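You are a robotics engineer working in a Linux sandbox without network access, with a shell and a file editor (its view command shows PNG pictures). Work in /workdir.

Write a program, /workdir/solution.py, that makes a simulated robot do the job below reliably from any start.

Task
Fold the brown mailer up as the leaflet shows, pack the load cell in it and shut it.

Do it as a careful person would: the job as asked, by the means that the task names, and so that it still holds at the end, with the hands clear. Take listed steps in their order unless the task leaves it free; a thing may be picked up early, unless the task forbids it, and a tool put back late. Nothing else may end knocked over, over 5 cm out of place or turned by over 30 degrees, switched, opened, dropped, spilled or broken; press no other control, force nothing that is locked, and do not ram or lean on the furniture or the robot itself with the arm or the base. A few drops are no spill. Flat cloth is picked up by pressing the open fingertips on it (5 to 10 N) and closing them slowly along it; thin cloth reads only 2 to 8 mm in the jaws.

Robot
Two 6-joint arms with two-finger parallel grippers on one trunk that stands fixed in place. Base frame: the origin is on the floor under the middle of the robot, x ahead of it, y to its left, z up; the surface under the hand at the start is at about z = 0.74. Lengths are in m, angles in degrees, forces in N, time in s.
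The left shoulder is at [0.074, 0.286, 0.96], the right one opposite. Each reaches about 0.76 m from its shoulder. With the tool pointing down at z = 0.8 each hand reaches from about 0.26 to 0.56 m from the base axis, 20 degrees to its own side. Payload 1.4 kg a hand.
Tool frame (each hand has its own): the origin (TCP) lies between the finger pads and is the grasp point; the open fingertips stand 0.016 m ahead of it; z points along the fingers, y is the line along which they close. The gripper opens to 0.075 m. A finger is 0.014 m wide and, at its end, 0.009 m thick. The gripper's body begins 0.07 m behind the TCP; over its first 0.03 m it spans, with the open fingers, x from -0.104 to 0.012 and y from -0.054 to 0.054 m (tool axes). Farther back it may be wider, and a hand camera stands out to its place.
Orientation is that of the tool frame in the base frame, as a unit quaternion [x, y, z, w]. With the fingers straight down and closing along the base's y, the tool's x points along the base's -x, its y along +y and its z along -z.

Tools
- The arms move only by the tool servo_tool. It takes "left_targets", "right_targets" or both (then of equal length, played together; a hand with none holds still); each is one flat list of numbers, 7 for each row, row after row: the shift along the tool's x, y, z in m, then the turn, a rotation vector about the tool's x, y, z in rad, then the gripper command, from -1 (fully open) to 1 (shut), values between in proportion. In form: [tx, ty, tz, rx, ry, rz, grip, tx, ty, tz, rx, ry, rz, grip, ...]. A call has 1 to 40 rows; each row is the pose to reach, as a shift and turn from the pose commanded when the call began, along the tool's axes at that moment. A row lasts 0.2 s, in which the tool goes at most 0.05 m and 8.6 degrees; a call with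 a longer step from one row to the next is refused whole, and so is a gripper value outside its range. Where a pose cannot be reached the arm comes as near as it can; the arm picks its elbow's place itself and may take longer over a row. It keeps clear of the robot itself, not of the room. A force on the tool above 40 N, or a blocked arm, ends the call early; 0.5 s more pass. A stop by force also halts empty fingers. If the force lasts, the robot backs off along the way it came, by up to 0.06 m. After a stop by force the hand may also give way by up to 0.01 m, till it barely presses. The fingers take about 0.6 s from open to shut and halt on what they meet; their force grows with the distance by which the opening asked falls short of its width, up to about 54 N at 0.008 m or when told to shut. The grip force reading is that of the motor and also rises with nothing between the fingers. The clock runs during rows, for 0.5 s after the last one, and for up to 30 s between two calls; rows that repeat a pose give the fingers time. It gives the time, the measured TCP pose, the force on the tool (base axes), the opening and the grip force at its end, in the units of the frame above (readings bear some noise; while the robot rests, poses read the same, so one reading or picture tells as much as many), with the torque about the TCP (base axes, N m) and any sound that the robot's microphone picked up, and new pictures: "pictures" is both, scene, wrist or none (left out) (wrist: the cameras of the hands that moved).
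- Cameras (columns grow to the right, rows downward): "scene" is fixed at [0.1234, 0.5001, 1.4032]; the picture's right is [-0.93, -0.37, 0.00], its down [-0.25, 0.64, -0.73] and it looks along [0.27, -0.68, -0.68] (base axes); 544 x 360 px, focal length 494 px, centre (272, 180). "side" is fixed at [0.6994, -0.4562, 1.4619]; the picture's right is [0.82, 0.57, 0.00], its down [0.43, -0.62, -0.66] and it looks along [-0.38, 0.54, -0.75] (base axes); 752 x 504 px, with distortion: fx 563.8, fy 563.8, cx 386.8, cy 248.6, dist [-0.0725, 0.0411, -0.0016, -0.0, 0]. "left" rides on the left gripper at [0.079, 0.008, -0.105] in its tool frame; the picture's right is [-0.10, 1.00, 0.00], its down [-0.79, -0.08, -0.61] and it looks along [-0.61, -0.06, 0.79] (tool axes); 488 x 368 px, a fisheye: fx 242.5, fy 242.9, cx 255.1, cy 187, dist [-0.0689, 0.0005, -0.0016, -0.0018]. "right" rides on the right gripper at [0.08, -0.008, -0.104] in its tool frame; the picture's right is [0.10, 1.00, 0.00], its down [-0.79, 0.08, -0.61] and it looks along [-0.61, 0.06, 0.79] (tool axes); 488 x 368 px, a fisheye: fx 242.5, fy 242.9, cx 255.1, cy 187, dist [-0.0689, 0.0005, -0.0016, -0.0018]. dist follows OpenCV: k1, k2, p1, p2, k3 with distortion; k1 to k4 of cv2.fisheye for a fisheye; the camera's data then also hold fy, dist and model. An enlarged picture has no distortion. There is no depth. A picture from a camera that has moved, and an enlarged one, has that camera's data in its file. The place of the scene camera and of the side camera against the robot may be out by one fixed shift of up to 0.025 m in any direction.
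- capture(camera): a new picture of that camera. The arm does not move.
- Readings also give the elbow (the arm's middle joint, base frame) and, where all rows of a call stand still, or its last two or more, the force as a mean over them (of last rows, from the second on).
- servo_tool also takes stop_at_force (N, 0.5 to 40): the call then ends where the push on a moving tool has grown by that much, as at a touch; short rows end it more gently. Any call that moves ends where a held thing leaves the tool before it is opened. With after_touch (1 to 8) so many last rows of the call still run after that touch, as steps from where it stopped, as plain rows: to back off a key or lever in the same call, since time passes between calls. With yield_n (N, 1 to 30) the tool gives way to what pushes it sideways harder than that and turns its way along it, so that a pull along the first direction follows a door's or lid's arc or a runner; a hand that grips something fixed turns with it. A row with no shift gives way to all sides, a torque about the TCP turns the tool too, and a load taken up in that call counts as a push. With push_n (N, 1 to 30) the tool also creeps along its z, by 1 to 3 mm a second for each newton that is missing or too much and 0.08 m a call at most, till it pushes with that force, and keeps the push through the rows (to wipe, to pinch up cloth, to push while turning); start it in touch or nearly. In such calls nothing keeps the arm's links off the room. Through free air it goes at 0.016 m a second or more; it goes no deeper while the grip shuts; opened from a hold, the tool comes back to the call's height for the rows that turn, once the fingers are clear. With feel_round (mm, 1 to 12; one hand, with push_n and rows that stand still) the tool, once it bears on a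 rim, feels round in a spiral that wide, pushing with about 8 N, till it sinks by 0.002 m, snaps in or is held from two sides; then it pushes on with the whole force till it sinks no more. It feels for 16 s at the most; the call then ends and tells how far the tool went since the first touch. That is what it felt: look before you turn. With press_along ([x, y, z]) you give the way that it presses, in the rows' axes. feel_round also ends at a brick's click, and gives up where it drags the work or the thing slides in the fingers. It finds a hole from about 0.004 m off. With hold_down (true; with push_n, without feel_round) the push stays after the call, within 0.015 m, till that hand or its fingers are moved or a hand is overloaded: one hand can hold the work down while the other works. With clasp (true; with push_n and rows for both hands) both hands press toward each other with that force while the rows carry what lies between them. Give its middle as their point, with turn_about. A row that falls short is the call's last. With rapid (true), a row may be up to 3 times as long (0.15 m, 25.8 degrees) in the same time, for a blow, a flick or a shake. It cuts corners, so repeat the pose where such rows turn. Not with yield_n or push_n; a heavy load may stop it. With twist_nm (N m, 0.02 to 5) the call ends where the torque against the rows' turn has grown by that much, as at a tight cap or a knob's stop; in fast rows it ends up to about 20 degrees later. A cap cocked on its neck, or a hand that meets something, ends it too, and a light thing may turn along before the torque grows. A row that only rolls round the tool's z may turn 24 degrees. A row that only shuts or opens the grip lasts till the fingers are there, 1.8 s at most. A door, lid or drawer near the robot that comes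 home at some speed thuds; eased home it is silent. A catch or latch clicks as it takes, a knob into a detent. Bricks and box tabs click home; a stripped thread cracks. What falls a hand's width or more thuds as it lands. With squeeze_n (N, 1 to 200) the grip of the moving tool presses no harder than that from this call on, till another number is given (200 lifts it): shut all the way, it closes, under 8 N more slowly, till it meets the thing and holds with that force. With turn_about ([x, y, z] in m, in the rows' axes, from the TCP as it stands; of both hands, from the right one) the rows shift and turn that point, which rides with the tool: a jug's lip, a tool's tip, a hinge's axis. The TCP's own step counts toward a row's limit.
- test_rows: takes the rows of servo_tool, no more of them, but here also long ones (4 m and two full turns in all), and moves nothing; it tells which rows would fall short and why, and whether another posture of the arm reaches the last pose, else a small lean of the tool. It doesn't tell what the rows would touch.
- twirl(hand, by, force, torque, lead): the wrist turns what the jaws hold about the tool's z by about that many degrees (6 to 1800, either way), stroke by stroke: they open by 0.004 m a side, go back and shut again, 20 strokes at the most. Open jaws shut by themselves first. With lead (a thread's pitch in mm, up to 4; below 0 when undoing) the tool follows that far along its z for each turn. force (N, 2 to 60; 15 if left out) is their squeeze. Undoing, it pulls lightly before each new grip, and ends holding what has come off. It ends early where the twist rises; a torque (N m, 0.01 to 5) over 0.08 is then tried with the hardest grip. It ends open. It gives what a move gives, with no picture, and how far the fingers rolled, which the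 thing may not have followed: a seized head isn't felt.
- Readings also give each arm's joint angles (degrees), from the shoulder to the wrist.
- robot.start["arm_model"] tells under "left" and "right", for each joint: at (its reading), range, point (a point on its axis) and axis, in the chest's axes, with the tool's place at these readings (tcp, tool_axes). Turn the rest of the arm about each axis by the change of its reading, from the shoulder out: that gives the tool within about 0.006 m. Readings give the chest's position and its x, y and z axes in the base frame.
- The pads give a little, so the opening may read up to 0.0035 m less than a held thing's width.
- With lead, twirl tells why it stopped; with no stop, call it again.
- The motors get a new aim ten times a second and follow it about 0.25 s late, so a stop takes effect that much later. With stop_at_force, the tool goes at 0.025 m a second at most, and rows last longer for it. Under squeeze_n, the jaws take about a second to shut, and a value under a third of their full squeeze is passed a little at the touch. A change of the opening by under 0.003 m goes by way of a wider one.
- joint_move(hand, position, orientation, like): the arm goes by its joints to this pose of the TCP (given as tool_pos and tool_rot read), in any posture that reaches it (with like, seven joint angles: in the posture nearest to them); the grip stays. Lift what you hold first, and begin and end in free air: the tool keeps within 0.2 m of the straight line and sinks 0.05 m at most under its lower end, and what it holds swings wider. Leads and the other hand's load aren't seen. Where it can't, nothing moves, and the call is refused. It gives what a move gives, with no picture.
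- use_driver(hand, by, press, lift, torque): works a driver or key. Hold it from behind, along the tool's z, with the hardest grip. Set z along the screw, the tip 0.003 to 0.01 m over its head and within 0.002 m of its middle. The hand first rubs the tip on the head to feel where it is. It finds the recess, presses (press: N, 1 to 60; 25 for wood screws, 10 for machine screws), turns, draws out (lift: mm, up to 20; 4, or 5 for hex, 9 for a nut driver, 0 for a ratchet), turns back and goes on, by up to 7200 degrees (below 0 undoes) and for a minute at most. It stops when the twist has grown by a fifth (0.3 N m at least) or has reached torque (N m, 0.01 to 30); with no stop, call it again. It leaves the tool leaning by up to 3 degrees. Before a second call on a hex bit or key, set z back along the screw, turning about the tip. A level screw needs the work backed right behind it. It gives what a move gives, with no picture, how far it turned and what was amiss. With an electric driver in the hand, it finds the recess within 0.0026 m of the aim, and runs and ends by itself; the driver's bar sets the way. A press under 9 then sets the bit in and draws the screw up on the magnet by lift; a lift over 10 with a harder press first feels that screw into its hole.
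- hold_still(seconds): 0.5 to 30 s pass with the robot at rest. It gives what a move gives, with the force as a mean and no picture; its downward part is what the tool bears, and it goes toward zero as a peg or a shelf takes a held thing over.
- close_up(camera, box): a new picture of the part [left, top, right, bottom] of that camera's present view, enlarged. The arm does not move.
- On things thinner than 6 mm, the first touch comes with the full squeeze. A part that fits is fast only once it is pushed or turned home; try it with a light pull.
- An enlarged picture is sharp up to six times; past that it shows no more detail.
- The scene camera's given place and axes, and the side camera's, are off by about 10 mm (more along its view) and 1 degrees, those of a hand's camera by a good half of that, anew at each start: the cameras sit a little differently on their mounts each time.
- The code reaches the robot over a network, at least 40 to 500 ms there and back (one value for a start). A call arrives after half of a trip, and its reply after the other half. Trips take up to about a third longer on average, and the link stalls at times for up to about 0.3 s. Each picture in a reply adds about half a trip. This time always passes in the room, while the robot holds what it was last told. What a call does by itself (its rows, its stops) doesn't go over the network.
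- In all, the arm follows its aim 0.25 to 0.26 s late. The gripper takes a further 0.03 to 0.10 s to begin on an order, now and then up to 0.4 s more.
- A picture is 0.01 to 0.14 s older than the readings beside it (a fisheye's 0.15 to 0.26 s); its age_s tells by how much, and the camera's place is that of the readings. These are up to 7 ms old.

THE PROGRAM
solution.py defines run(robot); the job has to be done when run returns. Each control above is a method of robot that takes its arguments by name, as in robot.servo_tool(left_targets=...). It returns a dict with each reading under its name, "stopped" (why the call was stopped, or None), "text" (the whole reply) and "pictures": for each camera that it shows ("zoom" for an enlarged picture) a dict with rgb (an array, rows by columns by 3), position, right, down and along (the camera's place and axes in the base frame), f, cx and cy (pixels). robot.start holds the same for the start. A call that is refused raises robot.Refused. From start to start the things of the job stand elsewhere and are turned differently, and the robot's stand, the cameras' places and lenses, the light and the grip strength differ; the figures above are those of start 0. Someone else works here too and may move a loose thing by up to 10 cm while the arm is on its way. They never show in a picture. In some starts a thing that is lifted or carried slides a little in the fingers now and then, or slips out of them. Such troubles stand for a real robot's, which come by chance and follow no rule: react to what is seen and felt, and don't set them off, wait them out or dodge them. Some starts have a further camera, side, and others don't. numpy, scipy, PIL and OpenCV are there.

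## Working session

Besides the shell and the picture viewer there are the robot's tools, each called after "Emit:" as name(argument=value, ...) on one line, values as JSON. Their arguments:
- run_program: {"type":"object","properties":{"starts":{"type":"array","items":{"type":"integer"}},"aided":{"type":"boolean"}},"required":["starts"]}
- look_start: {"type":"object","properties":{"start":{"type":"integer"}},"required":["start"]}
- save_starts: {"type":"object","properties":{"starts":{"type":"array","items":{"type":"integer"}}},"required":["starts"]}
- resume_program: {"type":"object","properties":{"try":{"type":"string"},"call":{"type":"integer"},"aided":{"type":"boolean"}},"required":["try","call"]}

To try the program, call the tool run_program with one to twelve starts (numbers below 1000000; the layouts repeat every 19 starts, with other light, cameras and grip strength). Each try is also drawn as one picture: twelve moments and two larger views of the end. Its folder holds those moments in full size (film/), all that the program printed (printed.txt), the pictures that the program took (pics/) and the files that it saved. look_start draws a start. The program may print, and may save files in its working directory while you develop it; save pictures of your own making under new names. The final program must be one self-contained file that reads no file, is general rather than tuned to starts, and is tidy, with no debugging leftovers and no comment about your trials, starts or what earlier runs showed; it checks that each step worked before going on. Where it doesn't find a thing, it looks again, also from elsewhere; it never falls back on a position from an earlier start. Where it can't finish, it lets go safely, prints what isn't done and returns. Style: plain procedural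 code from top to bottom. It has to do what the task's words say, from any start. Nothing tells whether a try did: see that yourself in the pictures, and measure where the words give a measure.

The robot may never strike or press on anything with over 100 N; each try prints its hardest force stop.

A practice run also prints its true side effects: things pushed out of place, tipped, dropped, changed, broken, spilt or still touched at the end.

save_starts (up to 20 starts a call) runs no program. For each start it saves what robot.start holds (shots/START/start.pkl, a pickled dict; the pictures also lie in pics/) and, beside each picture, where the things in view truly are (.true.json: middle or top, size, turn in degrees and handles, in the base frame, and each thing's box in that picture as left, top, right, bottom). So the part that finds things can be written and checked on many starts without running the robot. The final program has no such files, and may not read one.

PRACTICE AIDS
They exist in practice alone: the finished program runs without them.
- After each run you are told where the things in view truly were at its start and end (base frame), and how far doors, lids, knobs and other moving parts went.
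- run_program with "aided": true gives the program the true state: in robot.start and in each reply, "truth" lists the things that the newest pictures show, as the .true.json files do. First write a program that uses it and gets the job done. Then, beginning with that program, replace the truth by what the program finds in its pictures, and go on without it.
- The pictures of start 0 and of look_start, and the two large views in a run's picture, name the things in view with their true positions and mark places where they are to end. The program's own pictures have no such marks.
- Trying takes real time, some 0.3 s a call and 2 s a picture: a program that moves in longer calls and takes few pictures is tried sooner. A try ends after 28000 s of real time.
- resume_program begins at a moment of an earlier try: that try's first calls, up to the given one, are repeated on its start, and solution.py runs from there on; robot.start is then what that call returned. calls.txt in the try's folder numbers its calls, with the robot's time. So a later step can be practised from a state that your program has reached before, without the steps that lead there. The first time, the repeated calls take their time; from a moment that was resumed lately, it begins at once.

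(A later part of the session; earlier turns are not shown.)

```bash
cd /workdir; cat src/p3.py
```

```text
# ---------------------------------------------------------------- key poses

END = np.array([0, 0, 17.5])        # between the fingertips
X, Y, Z = np.eye(3)
FLOOR_PLAN = on_table(0, 0, 0)
DECK = np.array([[0, 0, 860]]), np.array([[207, 410, 25]])      # the robot's own deck, as a box


def key(place, turn, point=END, gap=0, push=(0, 0, 0), frame=None):
    """A point of the tool at a place in the mailer's frame, with the hand's turn, its gap and its push."""
    return {'frame': S['mailer'] if frame is None else frame, 'place': np.array(place, float), 'turn': turn,
            'point': np.array(point, float), 'gap': gap, 'push': np.array(push, float)}


def vary(k, by=(0, 0, 0), **changes):
    return {**k, 'place': k['place'] + by, **changes}


def eased(k, by=(0, 0, 0), **changes):
    return vary(k, by, push=np.zeros(3), **changes)


def backed(k, distance, up=0):
    return eased(k, up * Z - distance * k['turn'][:, 2])


def key_pose(k):
    return k['frame'] @ pose(k['place'] - k['turn'] @ k['point'], k['turn'])


def lean(camera, towards, by):
    """Fingers down and the camera at one azimuth; then the hand leant over towards another."""
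    return rz(towards) @ ry(by) @ rz(camera - towards) @ rx(180)


def tip(turn, way, gap=0, finger=None):
    """The point of the fingertips that leads that way; with finger, of the finger on that side alone."""
    x, y, _ = np.tanh(8 * turn.T @ way)
    if finger is None:
        return np.array([7 * x, (gap / 2 + 7.5) * y, END[2]])
    return np.array([7 * x, np.sign(turn[:, 1] @ finger) * (gap / 2 + 3.75) + 3.75 * y, END[2]])


def on_panel(name, x, y, angles, off=0):
    """A point of the flat blank's underside, or that far off it, as it lies now; and the way it folds."""
    frame = panel_frames(angles)[name]
    return apply(frame, [x, y, -CARD / 2 - off]), frame[:3, 2]


def touch(name, x, y, angles, turn, off=0, force=0, gap=0, finger=None):
    place, way = on_panel(name, x, y, angles, off)
    return key(place, turn, tip(turn, way, gap, finger), gap, force * way)


def fingertips(hand, point=END):
    return apply(inv(S['mailer']) @ tool_pose(hand), point)


def command(hand, k):
    """The pose to ask for, so that the soft arm comes to this key and pushes as it says."""
    q, _ = inverse(hand, key_pose(k))
    give = np.zeros(6)
    if k['push'].any():
        give = np.degrees(jacobian(hand, q, k['point']).T @ k['frame'][:3, :3] @ k['push'] / STIFFNESS)
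    return forward(hand, q - S['offsets'][hand] + give)


def leeway(hand, k):
    """The least room that the arm has at this key: to its limits, the deck, the table and what stands there."""
    tool, area = key_pose(k), S['area']
    q, margin = inverse(hand, tool)
    if margin < -4:
        return 3 * margin
    corners = hand_corners(tool, k['gap'])
    every, body = corners.reshape(-1, 3), corners[10:].reshape(-1, 3)
    x, y, height = (body - TABLE * Z).T
    beyond_tape = np.maximum(height - 190, (height - (area['tape'] - 50 - y)) / 1.4)
    leaflet = area['far'] + 0.3 * (every[:, 2] - TABLE) - every[:, 0]
    margin = min(margin, inverse(hand, forward(hand, q - S['offsets'][hand]))[1])
    return min(3 * margin, box_distance(every, *DECK), height.min() + 5, beyond_tape.min() + 10, leaflet.min())


def room_beside(hand, k):
    """The distance from this key's hand to the other hand and to the mailer."""
    tool, other = key_pose(k), OTHER[hand]
    places, _, owners = COARSE_RIM
    card = place_points(placed_panels(S['mailer'], S['angles']), places, owners)
    theirs = hand_corners(tool_pose(other), opening(other)).reshape(-1, 3)
    mine = hand_corners(tool, k['gap']).reshape(-1, 3)
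    return min(box_distance(apply(inv(tool), np.r_[card, theirs]), *hand_boxes(k['gap'])),
               box_distance(apply(inv(tool_pose(other)), mine), *hand_boxes(opening(other))))


def room_for(hand, keys):
    return min(leeway(hand, k) for k in keys)


# ---------------------------------------------------------------- motion

def note(reply):
    S['reply'] = reply
    return reply


def set_aim(hand, aim):
    """Go to this pose by the joints, which also settles what the commanded pose is after a stop."""
    try:
        note(S['robot'].joint_move(hand=hand, position=(aim[:3, 3] / 1000).tolist(),
                                   orientation=Rotation.from_matrix(aim[:3, :3]).as_quat().tolist()))
        S['aim'][hand] = aim
    except S['robot'].Refused:
        S['aim'][hand] = reading(hand)


def play(paths, pictures='none', **options):
    """Run a list of (pose, gap) rows for each hand named."""
    length = max(map(len, paths.values()))
    paths = {hand: rows + rows[-1:] * (length - len(rows)) for hand, rows in paths.items()}
    count, targets = min(length, 40), {}
    for hand, rows in paths.items():
        steps = [(inv(S['aim'][hand]) @ aim, gap) for aim, gap in rows[:count]]
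        targets[hand + '_targets'] = [float(x) for step, gap in steps for x in (
            *step[:3, 3] / 1000, *np.radians(spin_of(step[:3, :3])), np.clip(1 - gap / 37.5, -1, 1))]
    try:
        reply = note(S['robot'].servo_tool(pictures=pictures if count == length else 'none', **targets, **options))
    except S['robot'].Refused as refusal:
        raise Trouble(f'a move was refused: {refusal}')
    stop = reply['stopped'] or next((name for name in reply if 'out of reach' in name), None)
    if stop and 'left the tool' not in stop:
        for hand in HANDS:
            S['gap'][hand] = opening(hand)
            set_aim(hand, reading(hand))
        raise Trouble(stop)
    done = int(stop.split('row ')[1].split()[0]) if stop else count
    for hand, rows in paths.items():
        S['aim'][hand], S['gap'][hand] = rows[done - 1]
    if stop:                        # card that gives way in the jaws is told as a lost hold
        aims = dict(S['aim'])
        for hand in HANDS:
            set_aim(hand, aims[hand])
        done -= 1
    if done < length:
        return play({hand: rows[done:] for hand, rows in paths.items()}, pictures, **options)
    return reply


def straight_rows(hand, keys, step=30, turn=7, hold=0):
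    rows, start, gap = [], S['aim'][hand], S['gap'][hand]
    for k in keys:
        goal = command(hand, k)
        if inverse(hand, key_pose(k))[1] < -5 or inverse(hand, goal)[1] < 0.3:
            raise Trouble(f'the {hand} hand cannot reach')
        shift, swing = goal[:3, 3] - start[:3, 3], spin_of(start[:3, :3].T @ goal[:3, :3])
        count = max(1, int(np.ceil(max(norm(shift) / step, norm(swing) / turn))))
        rows += [(pose(start[:3, 3] + u * shift, start[:3, :3] @ spin(u * swing)), gap + u * (k['gap'] - gap))
                 for u in np.arange(1, count + 1) / count]
        start, gap = goal, k['gap']
    return rows + rows[-1:] * hold


def move(hand, *keys, step=30, turn=7, hold=0, **options):
    return play({hand: straight_rows(hand, keys, step, turn, hold)}, **options)


def move_both(keys, step=30, turn=7, hold=0, **options):
    return play({hand: straight_rows(hand, [k], step, turn, hold) for hand, k in keys.items()}, **options)


def travel(hand, k, hold=1, **options):
    """Through free air, with all joints turning evenly; the path is raised where it would sink."""
    start, goal = S['aim'][hand], command(hand, k)
    a, b = inverse(hand, start)[0], inverse(hand, goal)[0]
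    if inverse(hand, key_pose(k))[1] < -5 or inverse(hand, goal)[1] < 0.3:
        raise Trouble(f'the {hand} hand cannot reach')
    rows, last = [], start
    for u in np.linspace(0, 1, 201):
        here = forward(hand, a + u * (b - a)) if u < 1 else goal
        here[2, 3] = max(here[2, 3], start[2, 3] + u * (goal[2, 3] - start[2, 3]))
        change = inv(last) @ here
        if u == 1 or norm(change[:3, 3]) > 36 or np.trace(change[:3, :3]) < 1 + 2 * cos(6.5):
            rows.append((here, k['gap']))
            last = here
    return play({hand: rows + rows[-1:] * hold}, **options)


def wait(seconds):
    note(S['robot'].hold_still(seconds=seconds))


def park_key(hand):
    return key((280, -300 * SIDE[hand], 250), lean(180, 0, 0), END, 75, frame=FLOOR_PLAN)


def park(hand):
    travel(hand, park_key(hand), 0, squeeze_n=200)


def pinch_shut(hand, k, what, squeeze=45):
    """Close the fingers at this key and make sure that one sheet of card is between them."""
    move(hand, eased(k, gap=0), hold=1, squeeze_n=squeeze)
    if not 0.7 < opening(hand) < 4.5:
        raise Trouble(f'the {hand} hand missed the {what}')


def stand_back():
    """Open the fingers a little, draw them out along their own length and take both hands away."""
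    S['holds'].clear()
    for hand in HANDS:
        try:
            k = key((0, 0, 0), np.eye(3), (0, 0, 0), min(opening(hand) + 20, 75), frame=tool_pose(hand))
            if k['frame'][2, 3] < TABLE + 190:
                move(hand, k, hold=2, squeeze_n=200)
                out = backed(k, 60)
                move(hand, out, step=15)
                move(hand, vary(out, k['frame'][2, :3] * 60))
            park(hand)
        except Trouble:
            set_aim(hand, key_pose(park_key(hand)))


# ---------------------------------------------------------------- looking

def towards_shoulder(hand, place):
    return azimuth(shoulder(hand)[:2] - place[:2])


def sight_keys(hand, target, options, least=25):
    """Of these (camera, towards, by, distance), those from which the hand can look at a place on the table."""
    home = towards_shoulder(hand, target)
    for camera, towards, by, distance in options:
        point = S['mounts'][hand][:3, 3] + distance * np.array([-sin(22), 0, cos(22)])
        k = key(target - TABLE * Z, lean(home + camera, home + towards, by), point, 75, frame=FLOOR_PLAN)
        if leeway(hand, k) > least and (S['mailer'] is None or room_beside(hand, k) > 35):
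            yield k


def snapshot(hand, k):
    return make_view(hand, travel(hand, k, 3, pictures='wrist', squeeze_n=200)['pictures'][hand])


def expect(spread, **angles):
    """Note the angles that creases should now have, and how far off they may be."""
    S['angles'].update(angles)
    S['unsure'].update(dict.fromkeys(angles, spread))


def look(hand, slack=10):
    """Measure the mailer's pose and its doubtful creases with this hand's camera."""
    s = SIDE[hand]
    spreads = {**{name: 6 for name in ('front', 'back', 'lid') if S['angles'][name]}, **S['unsure']}
    target = apply(S['mailer'], [0, 10, 35 if S['angles']['back'] > 30 else 0])
    options = [(s * camera, s * towards, by, distance) for distance in (280, 330, 390)
               for camera, towards in ((40, 10), (10, 10), (40, 40), (-30, -10), (-70, 0), (80, 0))
               for by in (12, 25, 0, 40)]
    seen = []
    for k in sight_keys(hand, target, options):
        if len(seen) == 3:
            break
        if any(norm(key_pose(k)[:3, 3] - place) < 45 for place in seen):
            continue
        seen.append(key_pose(k)[:3, 3])
        view = snapshot(hand, k)
        for reach in (slack, 40):
            frame, angles = rough_fit(view, S['mailer'], S['angles'], spreads, reach)
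            frame, angles, share = fine_fit(view, frame, angles, list(spreads))
            if share > 0.6:
                S.update(mailer=on_table(*planar(frame)), angles=angles, unsure={})
                return view
    raise Trouble('the mailer cannot be made out')


def survey():
    """Raise the hands, and find the blank and the free part of the table."""
    for hand in HANDS:
        k = key((0, 0, 0), np.eye(3), (0, 0, 0), 75, frame=reading(hand))
        move(hand, backed(k, max(TABLE + 250 - k['frame'][2, 3], 0)))
        park(hand)
        set_aim(hand, S['aim'][hand])
    for inwards, by in ((0, 0), (110, 10), (60, 25)):
        views = [snapshot(hand, vary(park_key(hand), (3 * by, SIDE[hand] * inwards, 0), turn=lean(180, 180, by)))
                 for hand in HANDS]
        frame, share = max((find_blank([view]) for view in views), key=lambda found: found[1])
        area = find_work_area(views)
        if share > 0.55 and area:
            S.update(mailer=frame, area=area)
            return
    raise Trouble('the blank is not in sight')


def spread_out(hand, keys, count):
    """So many of these keys, as unlike in the arm's joints as can be, in an order that keeps moves short."""
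    joints = np.array([inverse(hand, key_pose(k))[0] for k in keys]) * [2, 2, 2, 1, 1, 0.6]
    chosen = [0]
    while len(chosen) < min(count, len(keys)):
        chosen.append(norm(joints[:, None] - joints[chosen], axis=2).min(1).argmax())
    return [keys[i] for i in sorted(chosen, key=lambda i: joints[i, 5])]


def find_fingertip(grey, guess):
    left, top = np.round(guess).astype(int) - [30, 32]
    window = cv2.resize(grey[top:top + 80, left:left + 60], None, fx=4, fy=4, interpolation=cv2.INTER_CUBIC)
    threshold = (np.percentile(window[-40:], 15) + np.percentile(window[:100], 40)) / 2
    _, labels, stats, _ = cv2.connectedComponentsWithStats(np.uint8(window < threshold))
    rows, columns = np.nonzero(labels == 1 + stats[1:, cv2.CC_STAT_AREA].argmax())
    return np.array([columns[rows < rows.min() + 6].mean() + 0.5, rows.min() + 0.5]) / 4 - 0.5 + [left, top]


def solve_calibration(sightings):
    """Joint offsets and camera mounts with which all views agree on one blank that lies on the table."""
    open_tips = np.array([[5, -38.5, 16], [5, 38.5, 16]])
    lenses, tips = {view['hand']: view['lens'] for view, _ in sightings}, {}
    for hand in HANDS:
        grey = np.median([view['grey'] for view, _ in sightings if view['hand'] == hand], 0)
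        guesses = project(lenses[hand], apply(inv(S['stated mounts'][hand]), open_tips))
        tips[hand] = np.array([find_fingertip(grey, guess) for guess in guesses])
    spread = np.array([30, 30, 6] + ([2] * 6 + [6, 6, 9] + [0.6] * 3) * 2)

    def unpack(v):
        parts = dict(zip(HANDS, v[3:].reshape(2, 12)))
        return (S['mailer'] @ pose([v[0], v[1], 0], rz(v[2])), {hand: parts[hand][:6] for hand in HANDS},
                {hand: S['stated mounts'][hand] @ twist(parts[hand][6:]) for hand in HANDS})

    def residuals(v):
        frame, offsets, mounts = unpack(v)
        errors = []
        for view, seen in sightings:
            tool = forward(view['hand'], view['joints'] + offsets[view['hand']])
            error, end = tool @ mounts[view['hand']] @ seen @ inv(frame), apply(tool, END)
            errors += [*(apply(error, end) - end), *spin_of(error[:3, :3]) * 4]
        for hand in HANDS:
            errors += list(3 * (project(lenses[hand], apply(inv(mounts[hand]), open_tips)) - tips[hand]).ravel())
        return np.r_[errors, 0.7 * v / spread]

    result = least_squares(residuals, np.zeros(27), loss='soft_l1', f_scale=1.5, x_scale=spread)
    return *unpack(result.x), abs(result.fun[:6 * len(sightings)]).max()


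def calibrate():
    """Use the flat blank as a target, to learn how far joints and cameras are from what they read."""
    options = [(towards + camera, towards, by, distance) for distance, camera, towards, by in
               product((260, 320), (0, -50, 50), (0, -45, 45), (10, -5, 25, 40))]
    sightings = []
    for hand, count in (('left', 6), ('right', 6), ('left', 1)):
        park(OTHER[hand])
        keys = list(sight_keys(hand, apply(S['mailer'], [0, 35, 0]), options))
        for k in spread_out(hand, keys, count) if keys else []:
            view = snapshot(hand, k)
            frame, _, share = fine_fit(view, find_blank([view])[0], {}, [], level=False)
            if share > 0.75:
                sightings.append((view, inv(camera_pose(view)) @ frame))
                S['mailer'] = on_table(*planar(frame))
    views = [view for view, _ in sightings]
    if any(sum(view['hand'] == hand for view in views) < 4 for hand in HANDS):
        raise Trouble('too few good views of the blank')
    frame, offsets, mounts, worst = solve_calibration(sightings)
    if worst > 8:
        raise Trouble('the views of the blank do not agree')
    S.update(mailer=frame, offsets=offsets, mounts=mounts)
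    S['area'] = find_work_area(views) or S['area']
    S['cell'] = find_disc(views, cell_ground(), CELL_HEIGHT)[0]


def cell_ground():
    area, xs, ys = S['area'], GRID[:, 0, 0], GRID[0, :, 1]
    return GRID[(xs > area['near']) & (xs < area['far'])][:, (ys > area['tape'] - 100) & (ys < area['left'])]


def look_for_cell(hand, floor=0):
    """Find the cell's top from close by; if it is not where it was, search the table and look again."""
    height = floor + CELL_HEIGHT
    options = [(camera, 0, by, distance) for distance in (230, 290, 350) for by in (0, 12, 25, 40)
               for camera in (0, 45, -45, 90, -90)]
    near = np.mgrid[-70:71, -70:71].transpose(1, 2, 0)
    middle = np.array([(S['area']['near'] + S['area']['far']) / 2, S['area']['tape'] + 60])
    for overview in (False, False, True, False):
        place = middle if overview else S['cell']
        k = next(sight_keys(hand, np.r_[place, TABLE + height], options[40:] if overview else options), None)
        if k is None:
            continue
        view = snapshot(hand, k)
        spot, score = find_disc([view], place + near, height)
        if score > 0.6 and norm(spot - place) < 25:
            S['cell'] = spot
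            return
        S['cell'] = find_disc([view], cell_ground(), height)[0]
    raise Trouble('the load cell is not in sight')
```

```bash
cd /workdir; sed -n 1,430p src/p4.py
```

```text
# ---------------------------------------------------------------- making room

def outline_on_table(frame):
    places, _, owners = COARSE_RIM
    points = place_points(placed_panels(frame, S['angles']), places, owners)
    return points[points[:, 2] < TABLE + 70, :2]


def kept_clear(frame):
    """The nearest pose at which the mailer lies on the table, clear of the leaflet, the tape and the cell."""
    area, frame = S['area'], frame.copy()
    for _ in range(40):
        outline = outline_on_table(frame)
        push = np.array([min(area['far'] - 20 - outline[:, 0].max(), 0),
                         max(area['tape'] - 20 - outline[:, 1].min(), 0)])
        push += [max(area['near'] + 70 - frame[0, 3], 0), min(area['left'] - 70 - frame[1, 3], 0)]
        push += unit(frame[:2, 3] - S['cell']) * max(55 - norm(outline - S['cell'], axis=1).min(), 0)
        if norm(push) < 1:
            break
        frame[:2, 3] += unit(push) * min(norm(push), 10)
    return frame


def bench(yaw):
    """Where the mailer is folded: within reach of both hands, with room for the right one beside it."""
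    area = S['area']
    return kept_clear(on_table(np.clip(area['near'] + 130, 420, 440), area['tape'] + 270, yaw))


def cell_key(place, turn, gap, frame=FLOOR_PLAN):
    return key(place, turn, (0, 0, 2), gap, frame=frame)


def carry_cell(hand, goal, floor, headings):
    """Pick the cell up and stand it at the goal, with the hand leaning to one of these headings there."""
    start, end = np.r_[S['cell'], 23], np.r_[goal, floor + 23]
    home, rise = towards_shoulder(hand, start), 25 * Z if floor == 0 else 95 * Z

    def option(place, choices, by):
        turns = [lean(heading, heading, by) for heading in choices]
        rooms = [min(room_for(hand, [cell_key(place + up, turn, 75) for up in (0 * Z, 100 * Z)]), 15)
                 for turn in turns]
        return max(rooms), turns[np.argmax(rooms)]

    plans = [(option(start, home + np.array([0, 25, -25, 50, -50, 80, -80]), by), option(end, headings, by))
             for by in (35, 25, 45, 15, 52, 5)]
    (_, pick), (_, drop) = max(plans, key=lambda plan: min(plan[0][0], plan[1][0]))
    k = cell_key(start, pick, 75)
    travel(hand, vary(k, 100 * Z))
    move(hand, vary(k, 45 * Z), hold=1)
    move(hand, k, step=10, hold=1)
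    move(hand, vary(k, gap=0), hold=2, squeeze_n=30)
    if not 46 < opening(hand) < 66:
        raise Trouble('the load cell was missed')
    k, down = vary(k, gap=0), cell_key(end, drop, 0)
    crossing = [vary(k, u * (end - start) + rise, turn=spin(u * spin_of(drop @ pick.T)) @ pick)
                for u in np.linspace(0, 1, 6)]
    move(hand, *crossing, step=20, hold=2)
    if opening(hand) < 46:
        raise Trouble('the load cell slipped out')
    move(hand, down, step=10, hold=2)
    down = vary(down, gap=min(opening(hand) + 12, 75))
    move(hand, down, hold=1, squeeze_n=200)
    move(hand, backed(down, 30, 25), backed(down, 40, 70), step=15)
    S['cell'] = np.array(goal)


def set_cell_aside():
    """Stand the cell in the far corner by the tape, unless it is out of the way already."""
    look_for_cell('right')
    area, (x, y) = S['area'], S['cell']
    corner = np.array([min(area['far'] - 55, 600), area['tape']])
    if x < corner[0] - 25 or y > corner[1] + 25:
        outline = outline_on_table(S['mailer'])
        spots = [corner + shift for shift in ((0, 0), (0, -20), (-20, -20), (0, -40), (-30, -40))]
        spot = max(spots, key=lambda spot: min(norm(outline - spot, axis=1).min(), 45))
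        carry_cell('right', spot, 0, towards_shoulder('right', spot) + np.array([0, 25, -25]))
        look_for_cell('right')
    park('right')


# ---------------------------------------------------------------- the front wall

def heel_key(x, y, camera, by, gap, push, span=None):
    """The rear finger on the card at (x, y), and the hand rolled back about it."""
    turn = lean(camera, 90, by)
    point = (0, np.sign(turn[1, 1]) * ((span or gap) / 2 + 7.5), END[2])
    return key((x, y, CARD), turn, point, gap, push)


def lever_plan(frame):
    """The hand, its place along the front wall and its camera's side with most room to lever the wall up."""
    def room(hand, x, camera):
        keys = [heel_key(x, y, camera, by, 62, (0, 0, 0)) for y, by in ((-30, -3), (-44, 40), (-10, 40))]
        return room_for(hand, [vary(k, frame=frame) for k in keys + [vary(keys[0], 70 * Z)]])

    return max((min(room(*plan), 25), plan) for plan in product(HANDS, (22, -22), (0, 180)))


def slide_within_reach():
    """Drag the flat blank with the closed fingertips towards a place where its front wall can be worked."""
    shifts = sorted(product(range(-180, 181, 30), repeat=2), key=norm)
    frames = (kept_clear(pose([*shift, 0]) @ S['mailer']) for shift in shifts)
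    goal = next((frame for frame in frames if lever_plan(frame)[0] > 20), None)
    if goal is None:
        raise Trouble('there is no place to work the front wall')
    way = S['mailer'][:3, :3].T @ (goal[:3, 3] - S['mailer'][:3, 3])
    way *= min(1.4, 130 / max(norm(way), 1))

    def stroke(hand, camera, by):
        home = towards_shoulder(hand, S['mailer'][:3, 3]) - planar(S['mailer'])[2]
        turn = lean(home + camera, home, by)
        k = key((0, 35, CARD), turn, tip(turn, -Z))
        return [vary(k, 70 * Z), k, vary(k, way)]

    hand, camera, by = max(product(HANDS, (0, 60, -60, 100, -100), (10, -10, 25)),
                           key=lambda plan: min(room_for(plan[0], stroke(*plan)), 25))
    above, start, end = stroke(hand, camera, by)
    park(OTHER[hand])
    travel(hand, above)
    move(hand, vary(start, 8 * Z))
    move(hand, start, vary(start, push=-5 * Z), step=8, hold=1)
    push = 2 * unit(way) - 5 * Z
    move(hand, vary(start, push=push), vary(end, push=push), step=15, hold=1)
    here = vary(end, place=fingertips(hand, end['point']) * [1, 1, 0] + CARD * Z)
    move(hand, here, vary(here, 70 * Z), step=20)
    S['mailer'] = S['mailer'] @ pose(0.7 * way)
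    look(hand, 25)


def wedge_edge(hand, x, camera, gaps):
    """Squeeze the flat front wall's edge against a finger on its crease, and roll back to lift it."""
    turn = lean(camera, 90, -3.2)
    inwards = np.sign(turn[1, 1])
    k = key((x, -48, 1.9), turn, (0, 19 * inwards, END[2]), 62)
    travel(hand, vary(k, 60 * Z))
    move(hand, vary(k, 8 * Z), hold=1)
    move(hand, k, vary(k, push=-22 * Z), step=8, hold=1)
    move(hand, vary(k, push=-22 * Z, gap=gaps[0]), hold=1, squeeze_n=20)
    edge = fingertips(hand, (0, -inwards * opening(hand) / 2, END[2]))[1]
    keys = [heel_key(x, edge + max(gap, 42) + 7.5, camera, by, gap, (0, 1, by / 9 - 22), max(gap, 42))
            for by, gap in zip((0, 4, 9, 15, 22, 28, 34, 40), gaps[1:] + gaps[-1:] * 4)]
    move(hand, *keys, hold=1)
    k = vary(keys[-1], push=-4 * Z, gap=opening(hand) + 12)
    move(hand, k, eased(k, (0, -4, 10)), squeeze_n=200)
    move(hand, eased(k, (0, -4, 40), turn=lean(camera, 90, 20)), eased(k, 70 * Z, turn=lean(camera, 90, 0)))
    expect(12, front=15)


def lever_wall(hand, x, camera):
    """With one finger on the base and the other behind the raised edge, roll back and close."""
    def edge(angle):
        return on_panel('front', 0, -92.4, {'front': angle})[0]

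    now = S['angles']['front']
    heel, height = edge(now)[1] + 75.5, edge(now)[2] - CARD
    keys = [heel_key(x, heel, camera, 0, 74, -16 * Z)]
    for angle in np.arange(now, 113, 6):
        _, y, z = edge(angle) - [0, heel, CARD]
        by = azimuth([-y, z]) - np.degrees(np.arcsin(height / np.hypot(y, z)))
        if by > 42:
            break
        keys.append(heel_key(x, heel, camera, by, np.sqrt(y * y + z * z - height ** 2) - 9.5, -16 * Z))
        bent, rolled = angle, by
    travel(hand, eased(keys[0], 75 * Z))
    move(hand, eased(keys[0], 45 * Z), hold=1)
    move(hand, eased(keys[0], 7 * Z), step=12)
    move(hand, eased(keys[0]), keys[0], step=8)
    move(hand, *keys[1:], hold=2, squeeze_n=20)
    k = heel_key(x, heel, camera, rolled, 74, -4 * Z)
    move(hand, vary(keys[-1], push=-6 * Z), k, eased(k, 4 * Z), squeeze_n=200)
    move(hand, eased(k, (0, -4, 35), turn=lean(camera, 90, rolled / 2)), eased(k, 80 * Z, turn=lean(camera, 90, 0)))
    expect(14, front=0.5 * bent)


def raise_front_wall():
    """Lever the front wall up until it stays steep enough to be pinched from above."""
    wedges = [(50, 47, 44, 41, 39), (46, 46, 42, 39, 39), (44, 44, 44, 40, 40)]
    looker = None
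    for _ in range(16):
        if looker and S['angles']['front'] > 50:
            return
        room, (hand, x, camera) = lever_plan(S['mailer'])
        if room < 8 and looker:
            slide_within_reach()
            looker = 'either'
        elif looker != hand:
            park(OTHER[hand])
            look(hand)
            looker = hand
        elif S['angles']['front'] < 8:
            wedge_edge(hand, x, camera, wedges[0])
            wedges.append(wedges.pop(0))
            look(hand)
        else:
            lever_wall(hand, x, camera)
            look(hand)
    raise Trouble('the front wall does not come up')


# ---------------------------------------------------------------- holding the mailer by its front wall

def wall_key(grasp, angle, gap=0, force=0, facing=None):
    """Fingers astride the front wall at (x, y) of the blank, tilted along it; facing turns the hand alone."""
    x, y, tilt, side = grasp
    frame = panel_frames({'front': angle if facing is None else facing})['front']
    along, across = frame[:3, :3] @ rz(90 + tilt)[:, 0], side * frame[:3, 2]
    return key(on_panel('front', x, y, {'front': angle}, -CARD / 2)[0],
               np.stack([np.cross(across, along), across, along], 1), END, gap, -force * Z)


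def grip_wall(hand, grasp, facing):
    now = S['angles']['front']
    k = wall_key(grasp, now, 30 + 0.5 * max(facing - now - 15, 0), facing=facing)
    travel(hand, backed(k, 50, 50))
    move(hand, backed(k, 30, 10), hold=1)
    move(hand, k, step=8, hold=1)
    pinch_shut(hand, k, 'front wall')


def carry_plan(goal):
    """The hand and grasp that take the mailer farthest towards the goal, and the keys of that way."""
    start, now = planar(S['mailer']), S['angles']['front']
    change = planar(goal) - start
    short = wrap(change[2])
    grasps = [(x, -66, 0, side) for x in (22, -22) for side in (1, -1)]
    grasps += [(s * x, y, s * tilt, -s) for x, y, tilt in ((28, -72, 25), (31, -80, 45)) for s in (1, -1)]
    best = (-np.inf, None)
    for turn in [short] + [short - 360 * np.sign(short)] * int(abs(short) > 140):
        frames = [kept_clear(on_table(*start + u * np.r_[change[:2], turn])) for u in np.linspace(0, 1, 13)]
        for hand, grasp in product(HANDS, grasps):
            facings = [a for a in now + np.array([10, 20, 30, 40]) if room_for(
                hand, [backed(wall_key(grasp, now, 40, facing=a), *off) for off in ((0, 0), (50, 50))]) > 8]
            keys = []
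            for frame in frames if facings else []:
                options = (vary(wall_key(grasp, a, force=1), frame=frame) for a in (88, 78, 98, 68, 108))
                k = next((k for k in options if room_for(hand, [k, backed(k, 60)]) > 8), None)
                if k is None:
                    break
                keys.append(k)
            if keys:
                left = (13 - len(keys)) / 12
                score = -(abs(turn) + norm(change[:2])) * left - 0.1 * (abs(grasp[2]) + facings[0] + abs(turn))
                if score > best[0]:
                    best = (score, (hand, grasp, facings[0], keys))
    if best[1] is None:
        raise Trouble('no hand reaches the front wall')
    return best[1]


def carry_to(yaw):
    """Slide the mailer to the bench by its front wall, taking a new grip where a wrist runs out of turn."""
    looker = None
    for _ in range(8):
        goal = bench(yaw)
        error = planar(goal) - planar(S['mailer'])
        if norm(error[:2]) < 22 and abs(wrap(error[2])) < 7:
            return
        hand, grasp, facing, keys = carry_plan(goal)
        if hand != looker:
            park(OTHER[hand])
            look(hand)
            looker = hand
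            continue
        rest = S['angles']['front']
        grip_wall(hand, grasp, facing)
        move(hand, wall_key(grasp, facing, force=2), *keys, step=20, turn=6, hold=1)
        S['mailer'] = keys[-1]['frame']
        options = (wall_key(grasp, a) for a in rest + np.array([5, 15, 25]))
        k = next((k for k in options if room_for(hand, [k, backed(k, 60)]) > 8), eased(keys[-1]))
        move(hand, k, turn=5)
        k = vary(k, -5 * Y, gap=44)
        move(hand, k, step=2, squeeze_n=200)
        move(hand, backed(k, 60))
        expect(8, front=rest)
        look(hand, 14)
    raise Trouble('the mailer does not come to the bench')


def side_grasp(hand, y=-80):
    return 31 * SIDE[hand], y, 48 * SIDE[hand], -SIDE[hand]


def let_go(hand):
    if hand in S['holds']:
        k = eased(S['holds'].pop(hand))
        move(hand, k, hold=1)
        k = vary(k, gap=22)
        move(hand, k, squeeze_n=200)
        move(hand, backed(k, 25), backed(k, 50, 40), backed(k, 70, 90))
        if not S['holds'] and S['angles']['outerL'] < 70:
            expect(12, front=62)


def hold_front(hand, y=-80):
    """Have this hand, leaning to its own side, hold the front wall upright; the other one lets go of it."""
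    if hand not in S['holds']:
        look(hand)
        grasp = side_grasp(hand, y)
        grip_wall(hand, grasp, min(max(S['angles']['front'] + 6, 65), 90))
        let_go(OTHER[hand])
        S['holds'][hand] = wall_key(grasp, 90, force=3)
        move(hand, S['holds'][hand], step=8, turn=4, hold=2)
        expect(4, front=90)


# ---------------------------------------------------------------- the back wall

def raise_back_wall():
    """Tip the blank to get a finger under the lid's end, swing the lid over, and crease the wall beyond upright."""
    carry_to(0)
    park('left')
    look('right')
    under, grasp, rest = lean(180, 90, 50), (22, -66, 0, 1), S['angles']['front']
    turn = lean(180, -90, 40)
    press = key((0, -22, CARD), turn, tip(turn, -Z), 0, -20 * Z)
    start = S['angles']['back']
    if start < 15:
        travel('left', key((0, 262, 90), under))
        move('left', key((0, 262, 10), under))
        grip_wall('right', grasp, rest + 8)
        move('right', wall_key(grasp, rest, force=1), wall_key(grasp, max(rest - 22, 35), force=1), turn=4, hold=2)
        move('left', key((0, 192, 14), under), step=20)
        k = wall_key(grasp, rest - 3)
        move('right', k, turn=4, hold=1)
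        move('right', vary(k, gap=30), squeeze_n=200)
        move('right', backed(vary(k, gap=30), 45, 20))

    def behind(radius, angle):
        return key((0, 44 + radius * cos(angle), radius * sin(angle)), lean(180, 90, 62), (0, -7.5, END[2]))

    if start >= 15:
        travel('left', behind(230, start - 5))
        move('left', behind(190, start - 12), behind(149, start - 12))
    travel('right', eased(press, (0, -10, 90)))
    move('right', eased(press, 25 * Z), hold=1)
    move('right', eased(press), press, step=8, hold=1)
    swing = [behind(150.5 - angle / 8, angle) for angle in (12, 25, 40, 55, 70, 85, 100, 112) if angle > start - 12]
    down = [behind(*spot) for spot in ((139, 100), (140, 85), (138, 70), (120, 66), (90, 63), (60, 58), (42, 54))]
    over = [touch('back', 0, 86, {'back': angle}, lean(180, 90, by), force=force) for angle, by, force in
            ((70, 60, 2), (85, 55, 3), (100, 50, 3.5), (110, 45, 4), (120, 40, 4), (128, 35, 4))]
    move('left', *swing, step=15, hold=1)
    move('left', *down, *over, step=15, hold=1)
    wait(10)
    move('left', *[eased(k) for k in over[::-1]], backed(over[0], 110), backed(over[0], 130, 90))
    park('left')
    move('right', eased(press), backed(press, 20, 40), backed(press, 50, 80))
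    expect(10, front=rest - 3, lid=2)
    expect(28, back=66)
    look('right')
    if S['angles']['back'] < 52:
        raise Trouble('the back wall does not stay up')


# ---------------------------------------------------------------- ears and side walls

def side_lean(hand, camera, towards, by):
    """As lean, with the azimuths meant for the right hand and mirrored for the left."""
    return lean(camera, towards, by) if SIDE[hand] > 0 else lean(180 - camera, 180 - towards, by)


def fold_ear(hand, wall):
    s, name = SIDE[hand], wall + 'ear' + TAG[hand]

    def at(angle, off=0, force=0):
        if wall == 'front':
            y, turn = -63, side_lean(hand, -20, -10, 46)
        else:
            y, turn = 68, side_lean(hand, np.interp(angle, [0, 50], [-75, -90]),
                                    np.interp(angle, [10, 60], [0, -60]), 45)
        return touch(name, s * 99, y, {**S['angles'], name: angle}, turn, off, force)

    start = at(0, 12 if wall == 'front' else 18)
    keys = [at(angle, force=1.5) for angle in np.linspace(10, 155, 9)]
    travel(hand, vary(start, (s * 50, 0, 80)))
    move(hand, vary(start, (s * 30, 0, 8)), start)
    move(hand, *keys, step=12, hold=6)
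    move(hand, *[eased(k) for k in keys[:2:-2]], eased(keys[3], (s * 40, 0, 40)), eased(keys[3], (s * 50, 0, 80)))
    expect(34, **{name: 82})


def fold_ears(hand):
    hold_front(OTHER[hand])
    look(hand)
    for _ in range(3):
        walls = [wall for wall in ('back', 'front') if S['angles'][wall + 'ear' + TAG[hand]] < 60]
        if not walls:
            return
        for wall in walls:
            fold_ear(hand, wall)
        look(hand, 5)
    raise Trouble(f'the {hand} ears do not stay in')


def side_turn(hand, outwards, forwards):
    """Fingers closing across the side wall, the hand leant outwards and to the front."""
    return rx(forwards) @ ry(SIDE[hand] * outwards) @ lean(-90, 0, 0)


def side_names(hand):
    return [name + TAG[hand] for name in ('outer', 'top', 'inner')]


def roll_keys(hand):
    """The inner finger takes the side flap up and over; the outer one comes to lie behind the outer wall."""
    s, keys = SIDE[hand], []
    for *bends, outwards, gap, force in (
            (15, 3, 2, 55, 0, 1), (35, 5, 3, 55, 0, 1), (55, 6, 4, 50, 0, 1), (75, 8, 5, 45, 0, 1),
            (90, 12, 8, 40, 10, 2), (90, 35, 10, 40, 30, 3), (90, 60, 10, 40, 45, 3),
            (90, 85, 10, 40, None, 3), (90, 100, 12, 38, None, 4)):
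        angles, turn = dict(zip(side_names(hand), bends)), side_turn(hand, outwards, 30 * min(1, bends[0] / 75))
        place, way = on_panel('inner' + TAG[hand], s * 162, -6, angles)
        if gap is None:
            gap = (74.6 - s * place[0]) / cos(outwards) - abs(tip(turn, way, 0, -s * X)[1])
        keys.append(key(place, turn, tip(turn, way, gap, -s * X), gap, force * way))
    return keys


def lift_side(hand):
    """Bring the side flap upright; to get under a flat one, the holding hand tips the mailer."""
    s, other, keys = SIDE[hand], OTHER[hand], roll_keys(hand)
    held, turn = S['holds'][other], keys[0]['turn']
    outer, top, inner = (S['angles'][name] for name in side_names(hand))
    if outer < 20:
        k = key((s * 205, -8, 4), turn, tip(turn, -Z))
        travel(hand, vary(k, (s * 10, 0, 90)))
        move(hand, k)
        pivot, tilt = -s * 73.2 * X, ry(-s * 8)
        move(other, vary(held, frame=held['frame'] @ pose(pivot - tilt @ pivot, tilt)), hold=1)
        move(hand, vary(k, -s * 39 * X))
```

```bash
cd /workdir; sed -n 431,802p src/p4.py
```

```text
        move_both({other: held, hand: keys[0]}, step=10)
    else:
        k = touch('inner' + TAG[hand], s * 162, -6, S['angles'], keys[1]['turn'], 14)
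        travel(hand, vary(k, (s * 40, 0, 90)))
        move(hand, vary(k, (s * 40, 0, 10)), k)
    move(hand, *keys[1 + (outer > 30) + (outer > 55):4], step=15, hold=1)
    return keys


def raise_right_side():
    hold_front('left')
    look('right')
    keys = lift_side('right')
    move('right', keys[4], hold=2)
    move('right', eased(keys[3]), eased(keys[2]), backed(keys[2], 40), backed(keys[2], 40, 70))
    expect(18, outerR=42)
    look('right', 5)
    if S['angles']['outerR'] < 22:
        raise Trouble('the right side wall does not come up')


def side_key(hand, outwards, gap, x, force=0, y=1, z=14, forwards=38):
    """Fingers astride the side wall, the outer one at x."""
    s, turn = SIDE[hand], side_turn(hand, outwards, forwards)
    return key((s * x, y, z), turn, (0, s * np.sign(turn[0, 1]) * gap / 2, END[2]), gap, -force * Z)


def tuck_side(hand):
    """Roll the inner wall over the ears and down, and squeeze it against the outer wall."""
    keys = lift_side(hand)
    move(hand, *keys[4:], step=8, hold=1)
    move(hand, side_key(hand, 28, 46, 76, 2, -3, 13, 32), side_key(hand, 15, 42, 76, 2, -1, 13, 35),
         side_key(hand, 5, 38, 76, 1), step=8, turn=4, hold=2)
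    move(hand, side_key(hand, 0, 13, 76), step=4, hold=1)
    move(hand, side_key(hand, 0, 0, 69.7), hold=1, squeeze_n=10)
    expect(3, **dict(zip(side_names(hand), (90, 85, 95))))
    if not 6 < opening(hand) < 16:
        raise Trouble(f'the {hand} inner wall did not come down')


def pull_back_wall(hand):
    """Draw the lid forward, so that the back ear slides home in the side wall that the other hand squeezes."""
    s, turn = SIDE[hand], side_lean(hand, 0, -15, 60)
    back, lid = S['angles']['back'], S['angles']['lid']

    def at(wall, bend=0, off=0, force=0):
        place, way = on_panel('flap', s * 42, 200, {'back': wall, 'lid': lid + bend}, off)
        return key(place, turn, (0, np.sign(turn[1, 1]) * 37, END[2]), 74, force * way)

    k = at(back, off=10)
    travel(hand, vary(k, (s * 90, 0, 20)))
    move(hand, k)
    move(hand, *[at(wall, force=1) for wall in (65, 75, 83) if wall > back], at(90, 4, force=1),
         at(90, 12, force=1), step=8, hold=3)
    k = at(80, off=10)
    move(hand, k, step=10)
    move(hand, vary(k, (s * 90, 0, 20)))
    expect(8, back=83, lid=lid)


def seat_tab(hand, frame):
    """Rock the squeezed wall inwards till its tab clicks into the base, then take the fingers off it."""
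    s = SIDE[hand]
    place = apply(inv(frame) @ tool_pose(hand), END) * [0, 1, 1] + s * 69.7 * X

    def rocked(by, force):
        return key(place, side_turn(hand, -by, 38), END, 0, -force * Z, frame)

    clicked = 'heard' in move(hand, rocked(0, 5), step=10, hold=1, squeeze_n=12)
    for by in (7, 10, 13, 16):
        clicked = clicked or 'heard' in move(hand, rocked(by, 5), turn=2, hold=2)
    move(hand, rocked(0, 3), turn=3, hold=1)
    let_go(OTHER[hand])
    k = vary(side_key(hand, 0, 26, 82.7), frame=frame)
    move(hand, rocked(0, 0), hold=1)
    move(hand, k, squeeze_n=200)
    move(hand, vary(k, (0, -10, 50)), step=15)
    move(hand, vary(k, (s * 40, -30, 110)))
    expect(6, front=88)
    expect(5 if clicked else 20, **dict(zip(side_names(hand), (90, 82, 97))))
    look(hand)
    if not side_is_locked(hand):
        raise Trouble(f'the {hand} inner wall did not lock')


def side_is_locked(hand):
    outer, top, inner = (S['angles'][name] for name in side_names(hand))
    return outer > 75 and outer + top + inner > 235


def close_left_side():
    hold_front('right')
    look('left')
    frame = S['mailer']
    tuck_side('left')
    let_go('right')
    expect(12, front=82)
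    look('right', 5)
    pull_back_wall('right')
    hold_front('right')
    seat_tab('left', frame)


def close_right_side():
    hold_front('left', -83)
    look('right')
    tuck_side('right')
    seat_tab('right', S['mailer'])


# ---------------------------------------------------------------- packing

def pack_cell():
    """Stand the cell in the middle of the tray."""
    park('left')
    look_for_cell('right')
    view = look('right')
    goal = apply(S['mailer'], [0, 4, 0])[:2]
    carry_cell('right', goal, CARD, planar(S['mailer'])[2] + np.array([-90, -75, -60, -45, -30]))
    view = look('right')
    spot, score = find_disc([view], goal + np.mgrid[-70:71, -70:71].transpose(1, 2, 0), CELL_HEIGHT + CARD)
    if score < 0.4 or abs(apply(inv(S['mailer']), [*spot, TABLE])[:2] - [0, 4]).max() > 15:
        raise Trouble('the load cell is not in the tray')


# ---------------------------------------------------------------- the lid

def crease(name, angles, along):
    """A point on a lid panel's crease, the way the unbent panel points from it, and the way it folds."""
    frame = panel_frames({**angles, name: 0})[name]
    _, point, axis, _ = PANELS[name]
    return apply(frame, point + along * abs(axis)), frame[:3, :3] @ np.cross(Z, axis), frame[:3, 2]


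def wing_turn(hand, angles):
    """Fingers pointing in at a wing and closing across the lid, the hand raised a little along the lid."""
    _, out, fold = crease('wing' + TAG[hand], angles, 0)
    up, tilt = np.cross(out, fold), 38 if hand == 'left' else 20
    up *= np.sign(up[2])
    along, down = -out * cos(tilt) - up * sin(tilt), out * sin(tilt) - up * cos(tilt)
    return np.stack([down, np.cross(along, down), along], 1)


def curl_key(name, angles, along, turn, radius, angle, gap, force=0, off=0):
    """The leading finger behind a wing or the flap that is bent this far."""
    point, out, fold = crease(name, angles, along)
    way = cos(angle) * fold - sin(angle) * out
    place = point + radius * (cos(angle) * out + sin(angle) * fold) - (CARD / 2 + off) * way
    return key(place, turn, tip(turn, way, gap, fold), gap, force * way)


def clamp_key(hand, angles, gap, depth=30, off=0):
    """Fingers astride the lid and its doubled wing, the rear one that far behind the lid."""
    turn = wing_turn(hand, angles)
    point, out, fold = crease('wing' + TAG[hand], angles, 134)
    return key(point - depth * out - (CARD / 2 + off) * fold, turn,
               (0, -np.sign(turn[:, 1] @ fold) * gap / 2, END[2]), gap)


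def fold_wing(hand, squeeze):
    """Curl a wing right over and squeeze it flat on the lid; gives the key at which it is held so."""
    s, name, angles = SIDE[hand], 'wing' + TAG[hand], dict(S['angles'])
    turn = wing_turn(hand, angles)
    start = curl_key(name, angles, 136, turn, 30, 0, 0, off=12)
    travel(hand, vary(start, (s * 55, 0, 50)))
    move(hand, vary(start, (s * 30, 0, 5)), hold=1)
    move(hand, start, *[curl_key(name, angles, 136, turn, 30, *stage) for stage in (
        (10, 0, 1), (30, 10, 2.5), (50, 30, 3), (70, 44, 3), (90, 44, 3), (110, 42, 3), (130, 38, 3))],
        step=8, hold=1)
    move(hand, vary(clamp_key(hand, angles, 20), push=-2 * s * X), step=8, hold=1)
    k = clamp_key(hand, angles, 0, off=-CARD)
    move(hand, k, hold=2, squeeze_n=squeeze)
    expect(3, **{name: 170})
    if not 3 < opening(hand) < 9:
        expect(40, **{name: 50})
        raise Trouble(f'the {hand} wing did not fold')
    return k


def leave_wing(hand, k):
    fold = k['turn'][:, 1] * np.sign(-k['turn'][1, 1])
    k = eased(k, (26 - 4 - CARD) * fold, gap=52)
    move(hand, k, hold=1, squeeze_n=200)
    move(hand, vary(k, SIDE[hand] * 70 * X), step=12)
    move(hand, vary(k, (SIDE[hand] * 100, 0, 50)))
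    expect(30, **{'wing' + TAG[hand]: 97})


def flap_turn(forwards):
    return rx(forwards) @ lean(180, 180, 30)


def flap_key(angles, angle, gap=0):
    """The left hand's fingers astride the tuck flap, close to its crease."""
    turn = rx(angles['back'] + angles['lid'] + angle - 90) @ lean(180, 180, 38)
    return key(on_panel('flap', -5, 187.6, {**angles, 'flap': angle}, -CARD / 2)[0], turn, END, gap)


def vee_key(angles, forwards, radius, force):
    """The front finger on the bent flap and the rear one on the lid, so that the flap cannot spring back."""
    turn, bend = flap_turn(forwards), angles['flap']
    point, out, fold = crease('flap', angles, -5)
    way = cos(bend) * fold - sin(bend) * out
    side, rear, front = np.sign(turn[:, 1] @ fold), tip(turn, fold) * X, tip(turn, way) * X
    place = point + radius * (cos(bend) * out + sin(bend) * fold) - CARD / 2 * way + turn @ (rear - front)
    gap = (place - point + CARD / 2 * fold) @ fold / abs(turn[:, 1] @ fold)
    return key(place - side * gap * turn[:, 1], turn, rear + [0, -side * gap / 2, END[2]], gap, force * fold)


def fold_wings():
    """Fold both wings while the other hand steadies the lid; the right hand stays on its wing."""
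    park('right')
    look('left')
    point, out, _ = crease('wingL', S['angles'], 130)
    steady = key(point - 18 * out, wing_turn('left', S['angles']), END, 36)
    travel('left', vary(steady, (-100, 0, 60)))
    move('left', vary(steady, (-70, 0, 10)), hold=1)
    move('left', steady, step=10, hold=1)
    pinch_shut('left', steady, 'lid')
    move('left', vary(steady, gap=0, push=-5 * Z))
    look('right', 5)
    clamp = fold_wing('right', 50)
    move('left', vary(steady, gap=0), hold=1)
    move('left', steady, squeeze_n=200)
    move('left', vary(steady, (-85, 0, 10)), vary(steady, (-110, 0, 60)), step=15)
    move('right', vary(clamp, push=np.array([0, 1, -7])))
    look('left', 5)
    leave_wing('left', fold_wing('left', 15))
    look('left', 5)
    if S['angles']['wingL'] < 75:
        raise Trouble('the left wing does not stay in')
    return clamp


def fold_flap(clamp):
    """Break the flap's crease with the wrist, curl it over, and keep it so between the left hand's fingers."""
    angles = dict(S['angles'])
    now = max(angles['flap'], 0)
    if now < 25:
        k = flap_key(angles, now, 36)
        travel('left', vary(k, (-110, 0, 25)))
        move('left', vary(k, (-70, 0, 12)), hold=1)
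        move('left', k, step=10, hold=1)
        pinch_shut('left', k, 'tuck flap', 50)
        move('left', *[flap_key(angles, angle) for angle in (30, 45, 60, 75)], turn=4, hold=3)
        move('left', flap_key(angles, 55), flap_key(angles, 40), turn=5, hold=1)
        k = flap_key(angles, 40, 36)
        move('left', k, squeeze_n=200)
        move('left', backed(k, 50), backed(k, 50, 20), step=15)
        expect(18, flap=43)
        look('left', 5)
        angles, now = dict(S['angles']), S['angles']['flap']
        if now < 25:
            raise Trouble('the tuck flap did not bend')

    def curled(angle, gap, force, forwards, off=0):
        return curl_key('flap', angles, -5, flap_turn(forwards), 34, angle, gap, force, off)

    start = curled(now, 0, 0, 20, 12)
    travel('left', vary(start, 45 * Z))
    move('left', start, step=15, hold=1)
    for stage in ((now + 8, 10, 3, 20), (55, 30, 5.5, 15), (70, 44, 6, 10), (90, 44, 6, 8), (105, 42, 6, 5)):
        if stage[0] > now:
            k = curled(*stage)
            move_both({'left': k, 'right': vary(clamp, push=np.array([0, -0.6 * k['push'][1], -7]))},
                      step=10, hold=1)
    move_both({'left': vee_key({**angles, 'flap': 108}, 0, 26, 0), 'right': vary(clamp, push=-7 * Z)},
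              step=8, turn=4, hold=2, squeeze_n=30)
    expect(30, flap=60)


def shut_lid():
    """Fold the wings and the flap, swing the lid down so that they enter the tray, and press it home."""
    clamp = fold_wings()
    fold_flap(clamp)
    move('right', eased(clamp), hold=1)
    leave_wing('right', clamp)
    park('right')
    back = S['angles']['back']
    for rise, lid, flap, forwards, radius, force in (
            (0, 20, 112, 0, 26, 2), (0.2, 35, 113, 0, 26, 2.5), (0.6, 48, 112, 5, 26, 3), (1, 60, 107, 15, 22, 3.5),
            (1, 70, 103, 15, 20, 3.5)):
        angles = {'back': back + rise * (90 - back), 'lid': lid, 'flap': flap}
        move('left', vee_key(angles, forwards, radius, force), step=8, turn=4, hold=1)

    def pressed(lid, forwards, gap, force):
        return touch('lid', -5, 152, {'back': 90, 'lid': lid}, flap_turn(forwards), 0, force, gap, Y)

    move('left', pressed(72, 5, 50, 3.5), pressed(72, 0, 60, 3.5), step=8, turn=4, hold=1, squeeze_n=200)
    move('left', pressed(82, 0, 60, 4), pressed(90, 0, 60, 5), pressed(90, 0, 60, 10), step=6, hold=3)
    k = pressed(90, 0, 60, 0)
    move('left', k, vary(k, 15 * Z), vary(k, (-30, 0, 70)), step=10)
    expect(8, front=82, back=88, wingL=95, wingR=95, flap=88)
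    expect(25, lid=92)
    look('left')
    if S['angles']['back'] + S['angles']['lid'] < 172:
        raise Trouble('the lid does not stay shut')


def square_front():
    """With one finger holding the lid down, draw the front wall upright with the other."""
    turn = flap_turn(12)

    def astride(gap, push):
        return key((-28, 2, 48.5), turn, tip(turn, -Z) * X + [0, np.sign(turn[1, 1]) * gap / 2, END[2]], gap, push)

    look('left')
    k = astride(72, (0, 0, 0))
    travel('left', vary(k, 70 * Z))
    move('left', vary(k, 25 * Z), hold=1)
    move('left', k, astride(72, (0, 0, -8)), step=8, hold=1)
    for gap in (56, 50, 46, 42):
        move('left', astride(gap, (0, 2, -8)), hold=1, squeeze_n=14)
    wait(5)
    move('left', astride(66, (0, 0, -6)), hold=1, squeeze_n=200)
    k = astride(66, (0, 0, 0))
    move('left', k, vary(k, 15 * Z), vary(k, (-30, 0, 70)), step=10)
    expect(8, front=88, back=90, lid=92)
    look('left')
    if S['angles']['front'] < 83 or S['angles']['back'] + S['angles']['lid'] < 174:
        raise Trouble('the box is not square and shut')


# ---------------------------------------------------------------- the job

STEPS = (
    ('find the blank', survey),
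    ('calibrate the arms', calibrate),
    ('set the load cell aside', set_cell_aside),
    ('raise the front wall', raise_front_wall),
    ('raise the back wall', raise_back_wall),
    ('turn the mailer to face the robot', lambda: carry_to(-90)),
    ('fold the left ears in', lambda: fold_ears('left')),
    ('fold the right ears in', lambda: fold_ears('right')),
    ('raise the right side wall', raise_right_side),
    ('roll the left side wall over', close_left_side),
    ('roll the right side wall over', close_right_side),
    ('pack the load cell', pack_cell),
    ('shut the lid', shut_lid),
    ('square the front wall', square_front))


def begin(robot):
    pictures = robot.start['pictures']
    S.clear()
    S.update(robot=robot, reply=robot.start, mailer=None, angles=dict.fromkeys(PANELS, 0), unsure={}, holds={})
    S['aim'] = {hand: reading(hand) for hand in HANDS}
    S['gap'] = {hand: opening(hand) for hand in HANDS}
    S['offsets'] = {hand: np.zeros(6) for hand in HANDS}
    S['gains'] = {hand: white_balance(pictures[hand]) for hand in HANDS}
    S['mounts'] = S['stated mounts'] = {hand: inv(reading(hand)) @ stated_camera(pictures[hand]) for hand in HANDS}


def attempt(name, step):
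    for _ in range(3):
        try:
            step()
            return True
        except Trouble as trouble:
            print(f'Trying to {name}: {trouble}.')
            stand_back()
    return False


def run(robot):
    begin(robot)
    for index, (name, step) in enumerate(STEPS):
        if not attempt(name, step):
            print('Not done: ' + '; '.join(name for name, _ in STEPS[index:]) + '.')
            return
    stand_back()
    print('The mailer is folded, packed and shut.')
```

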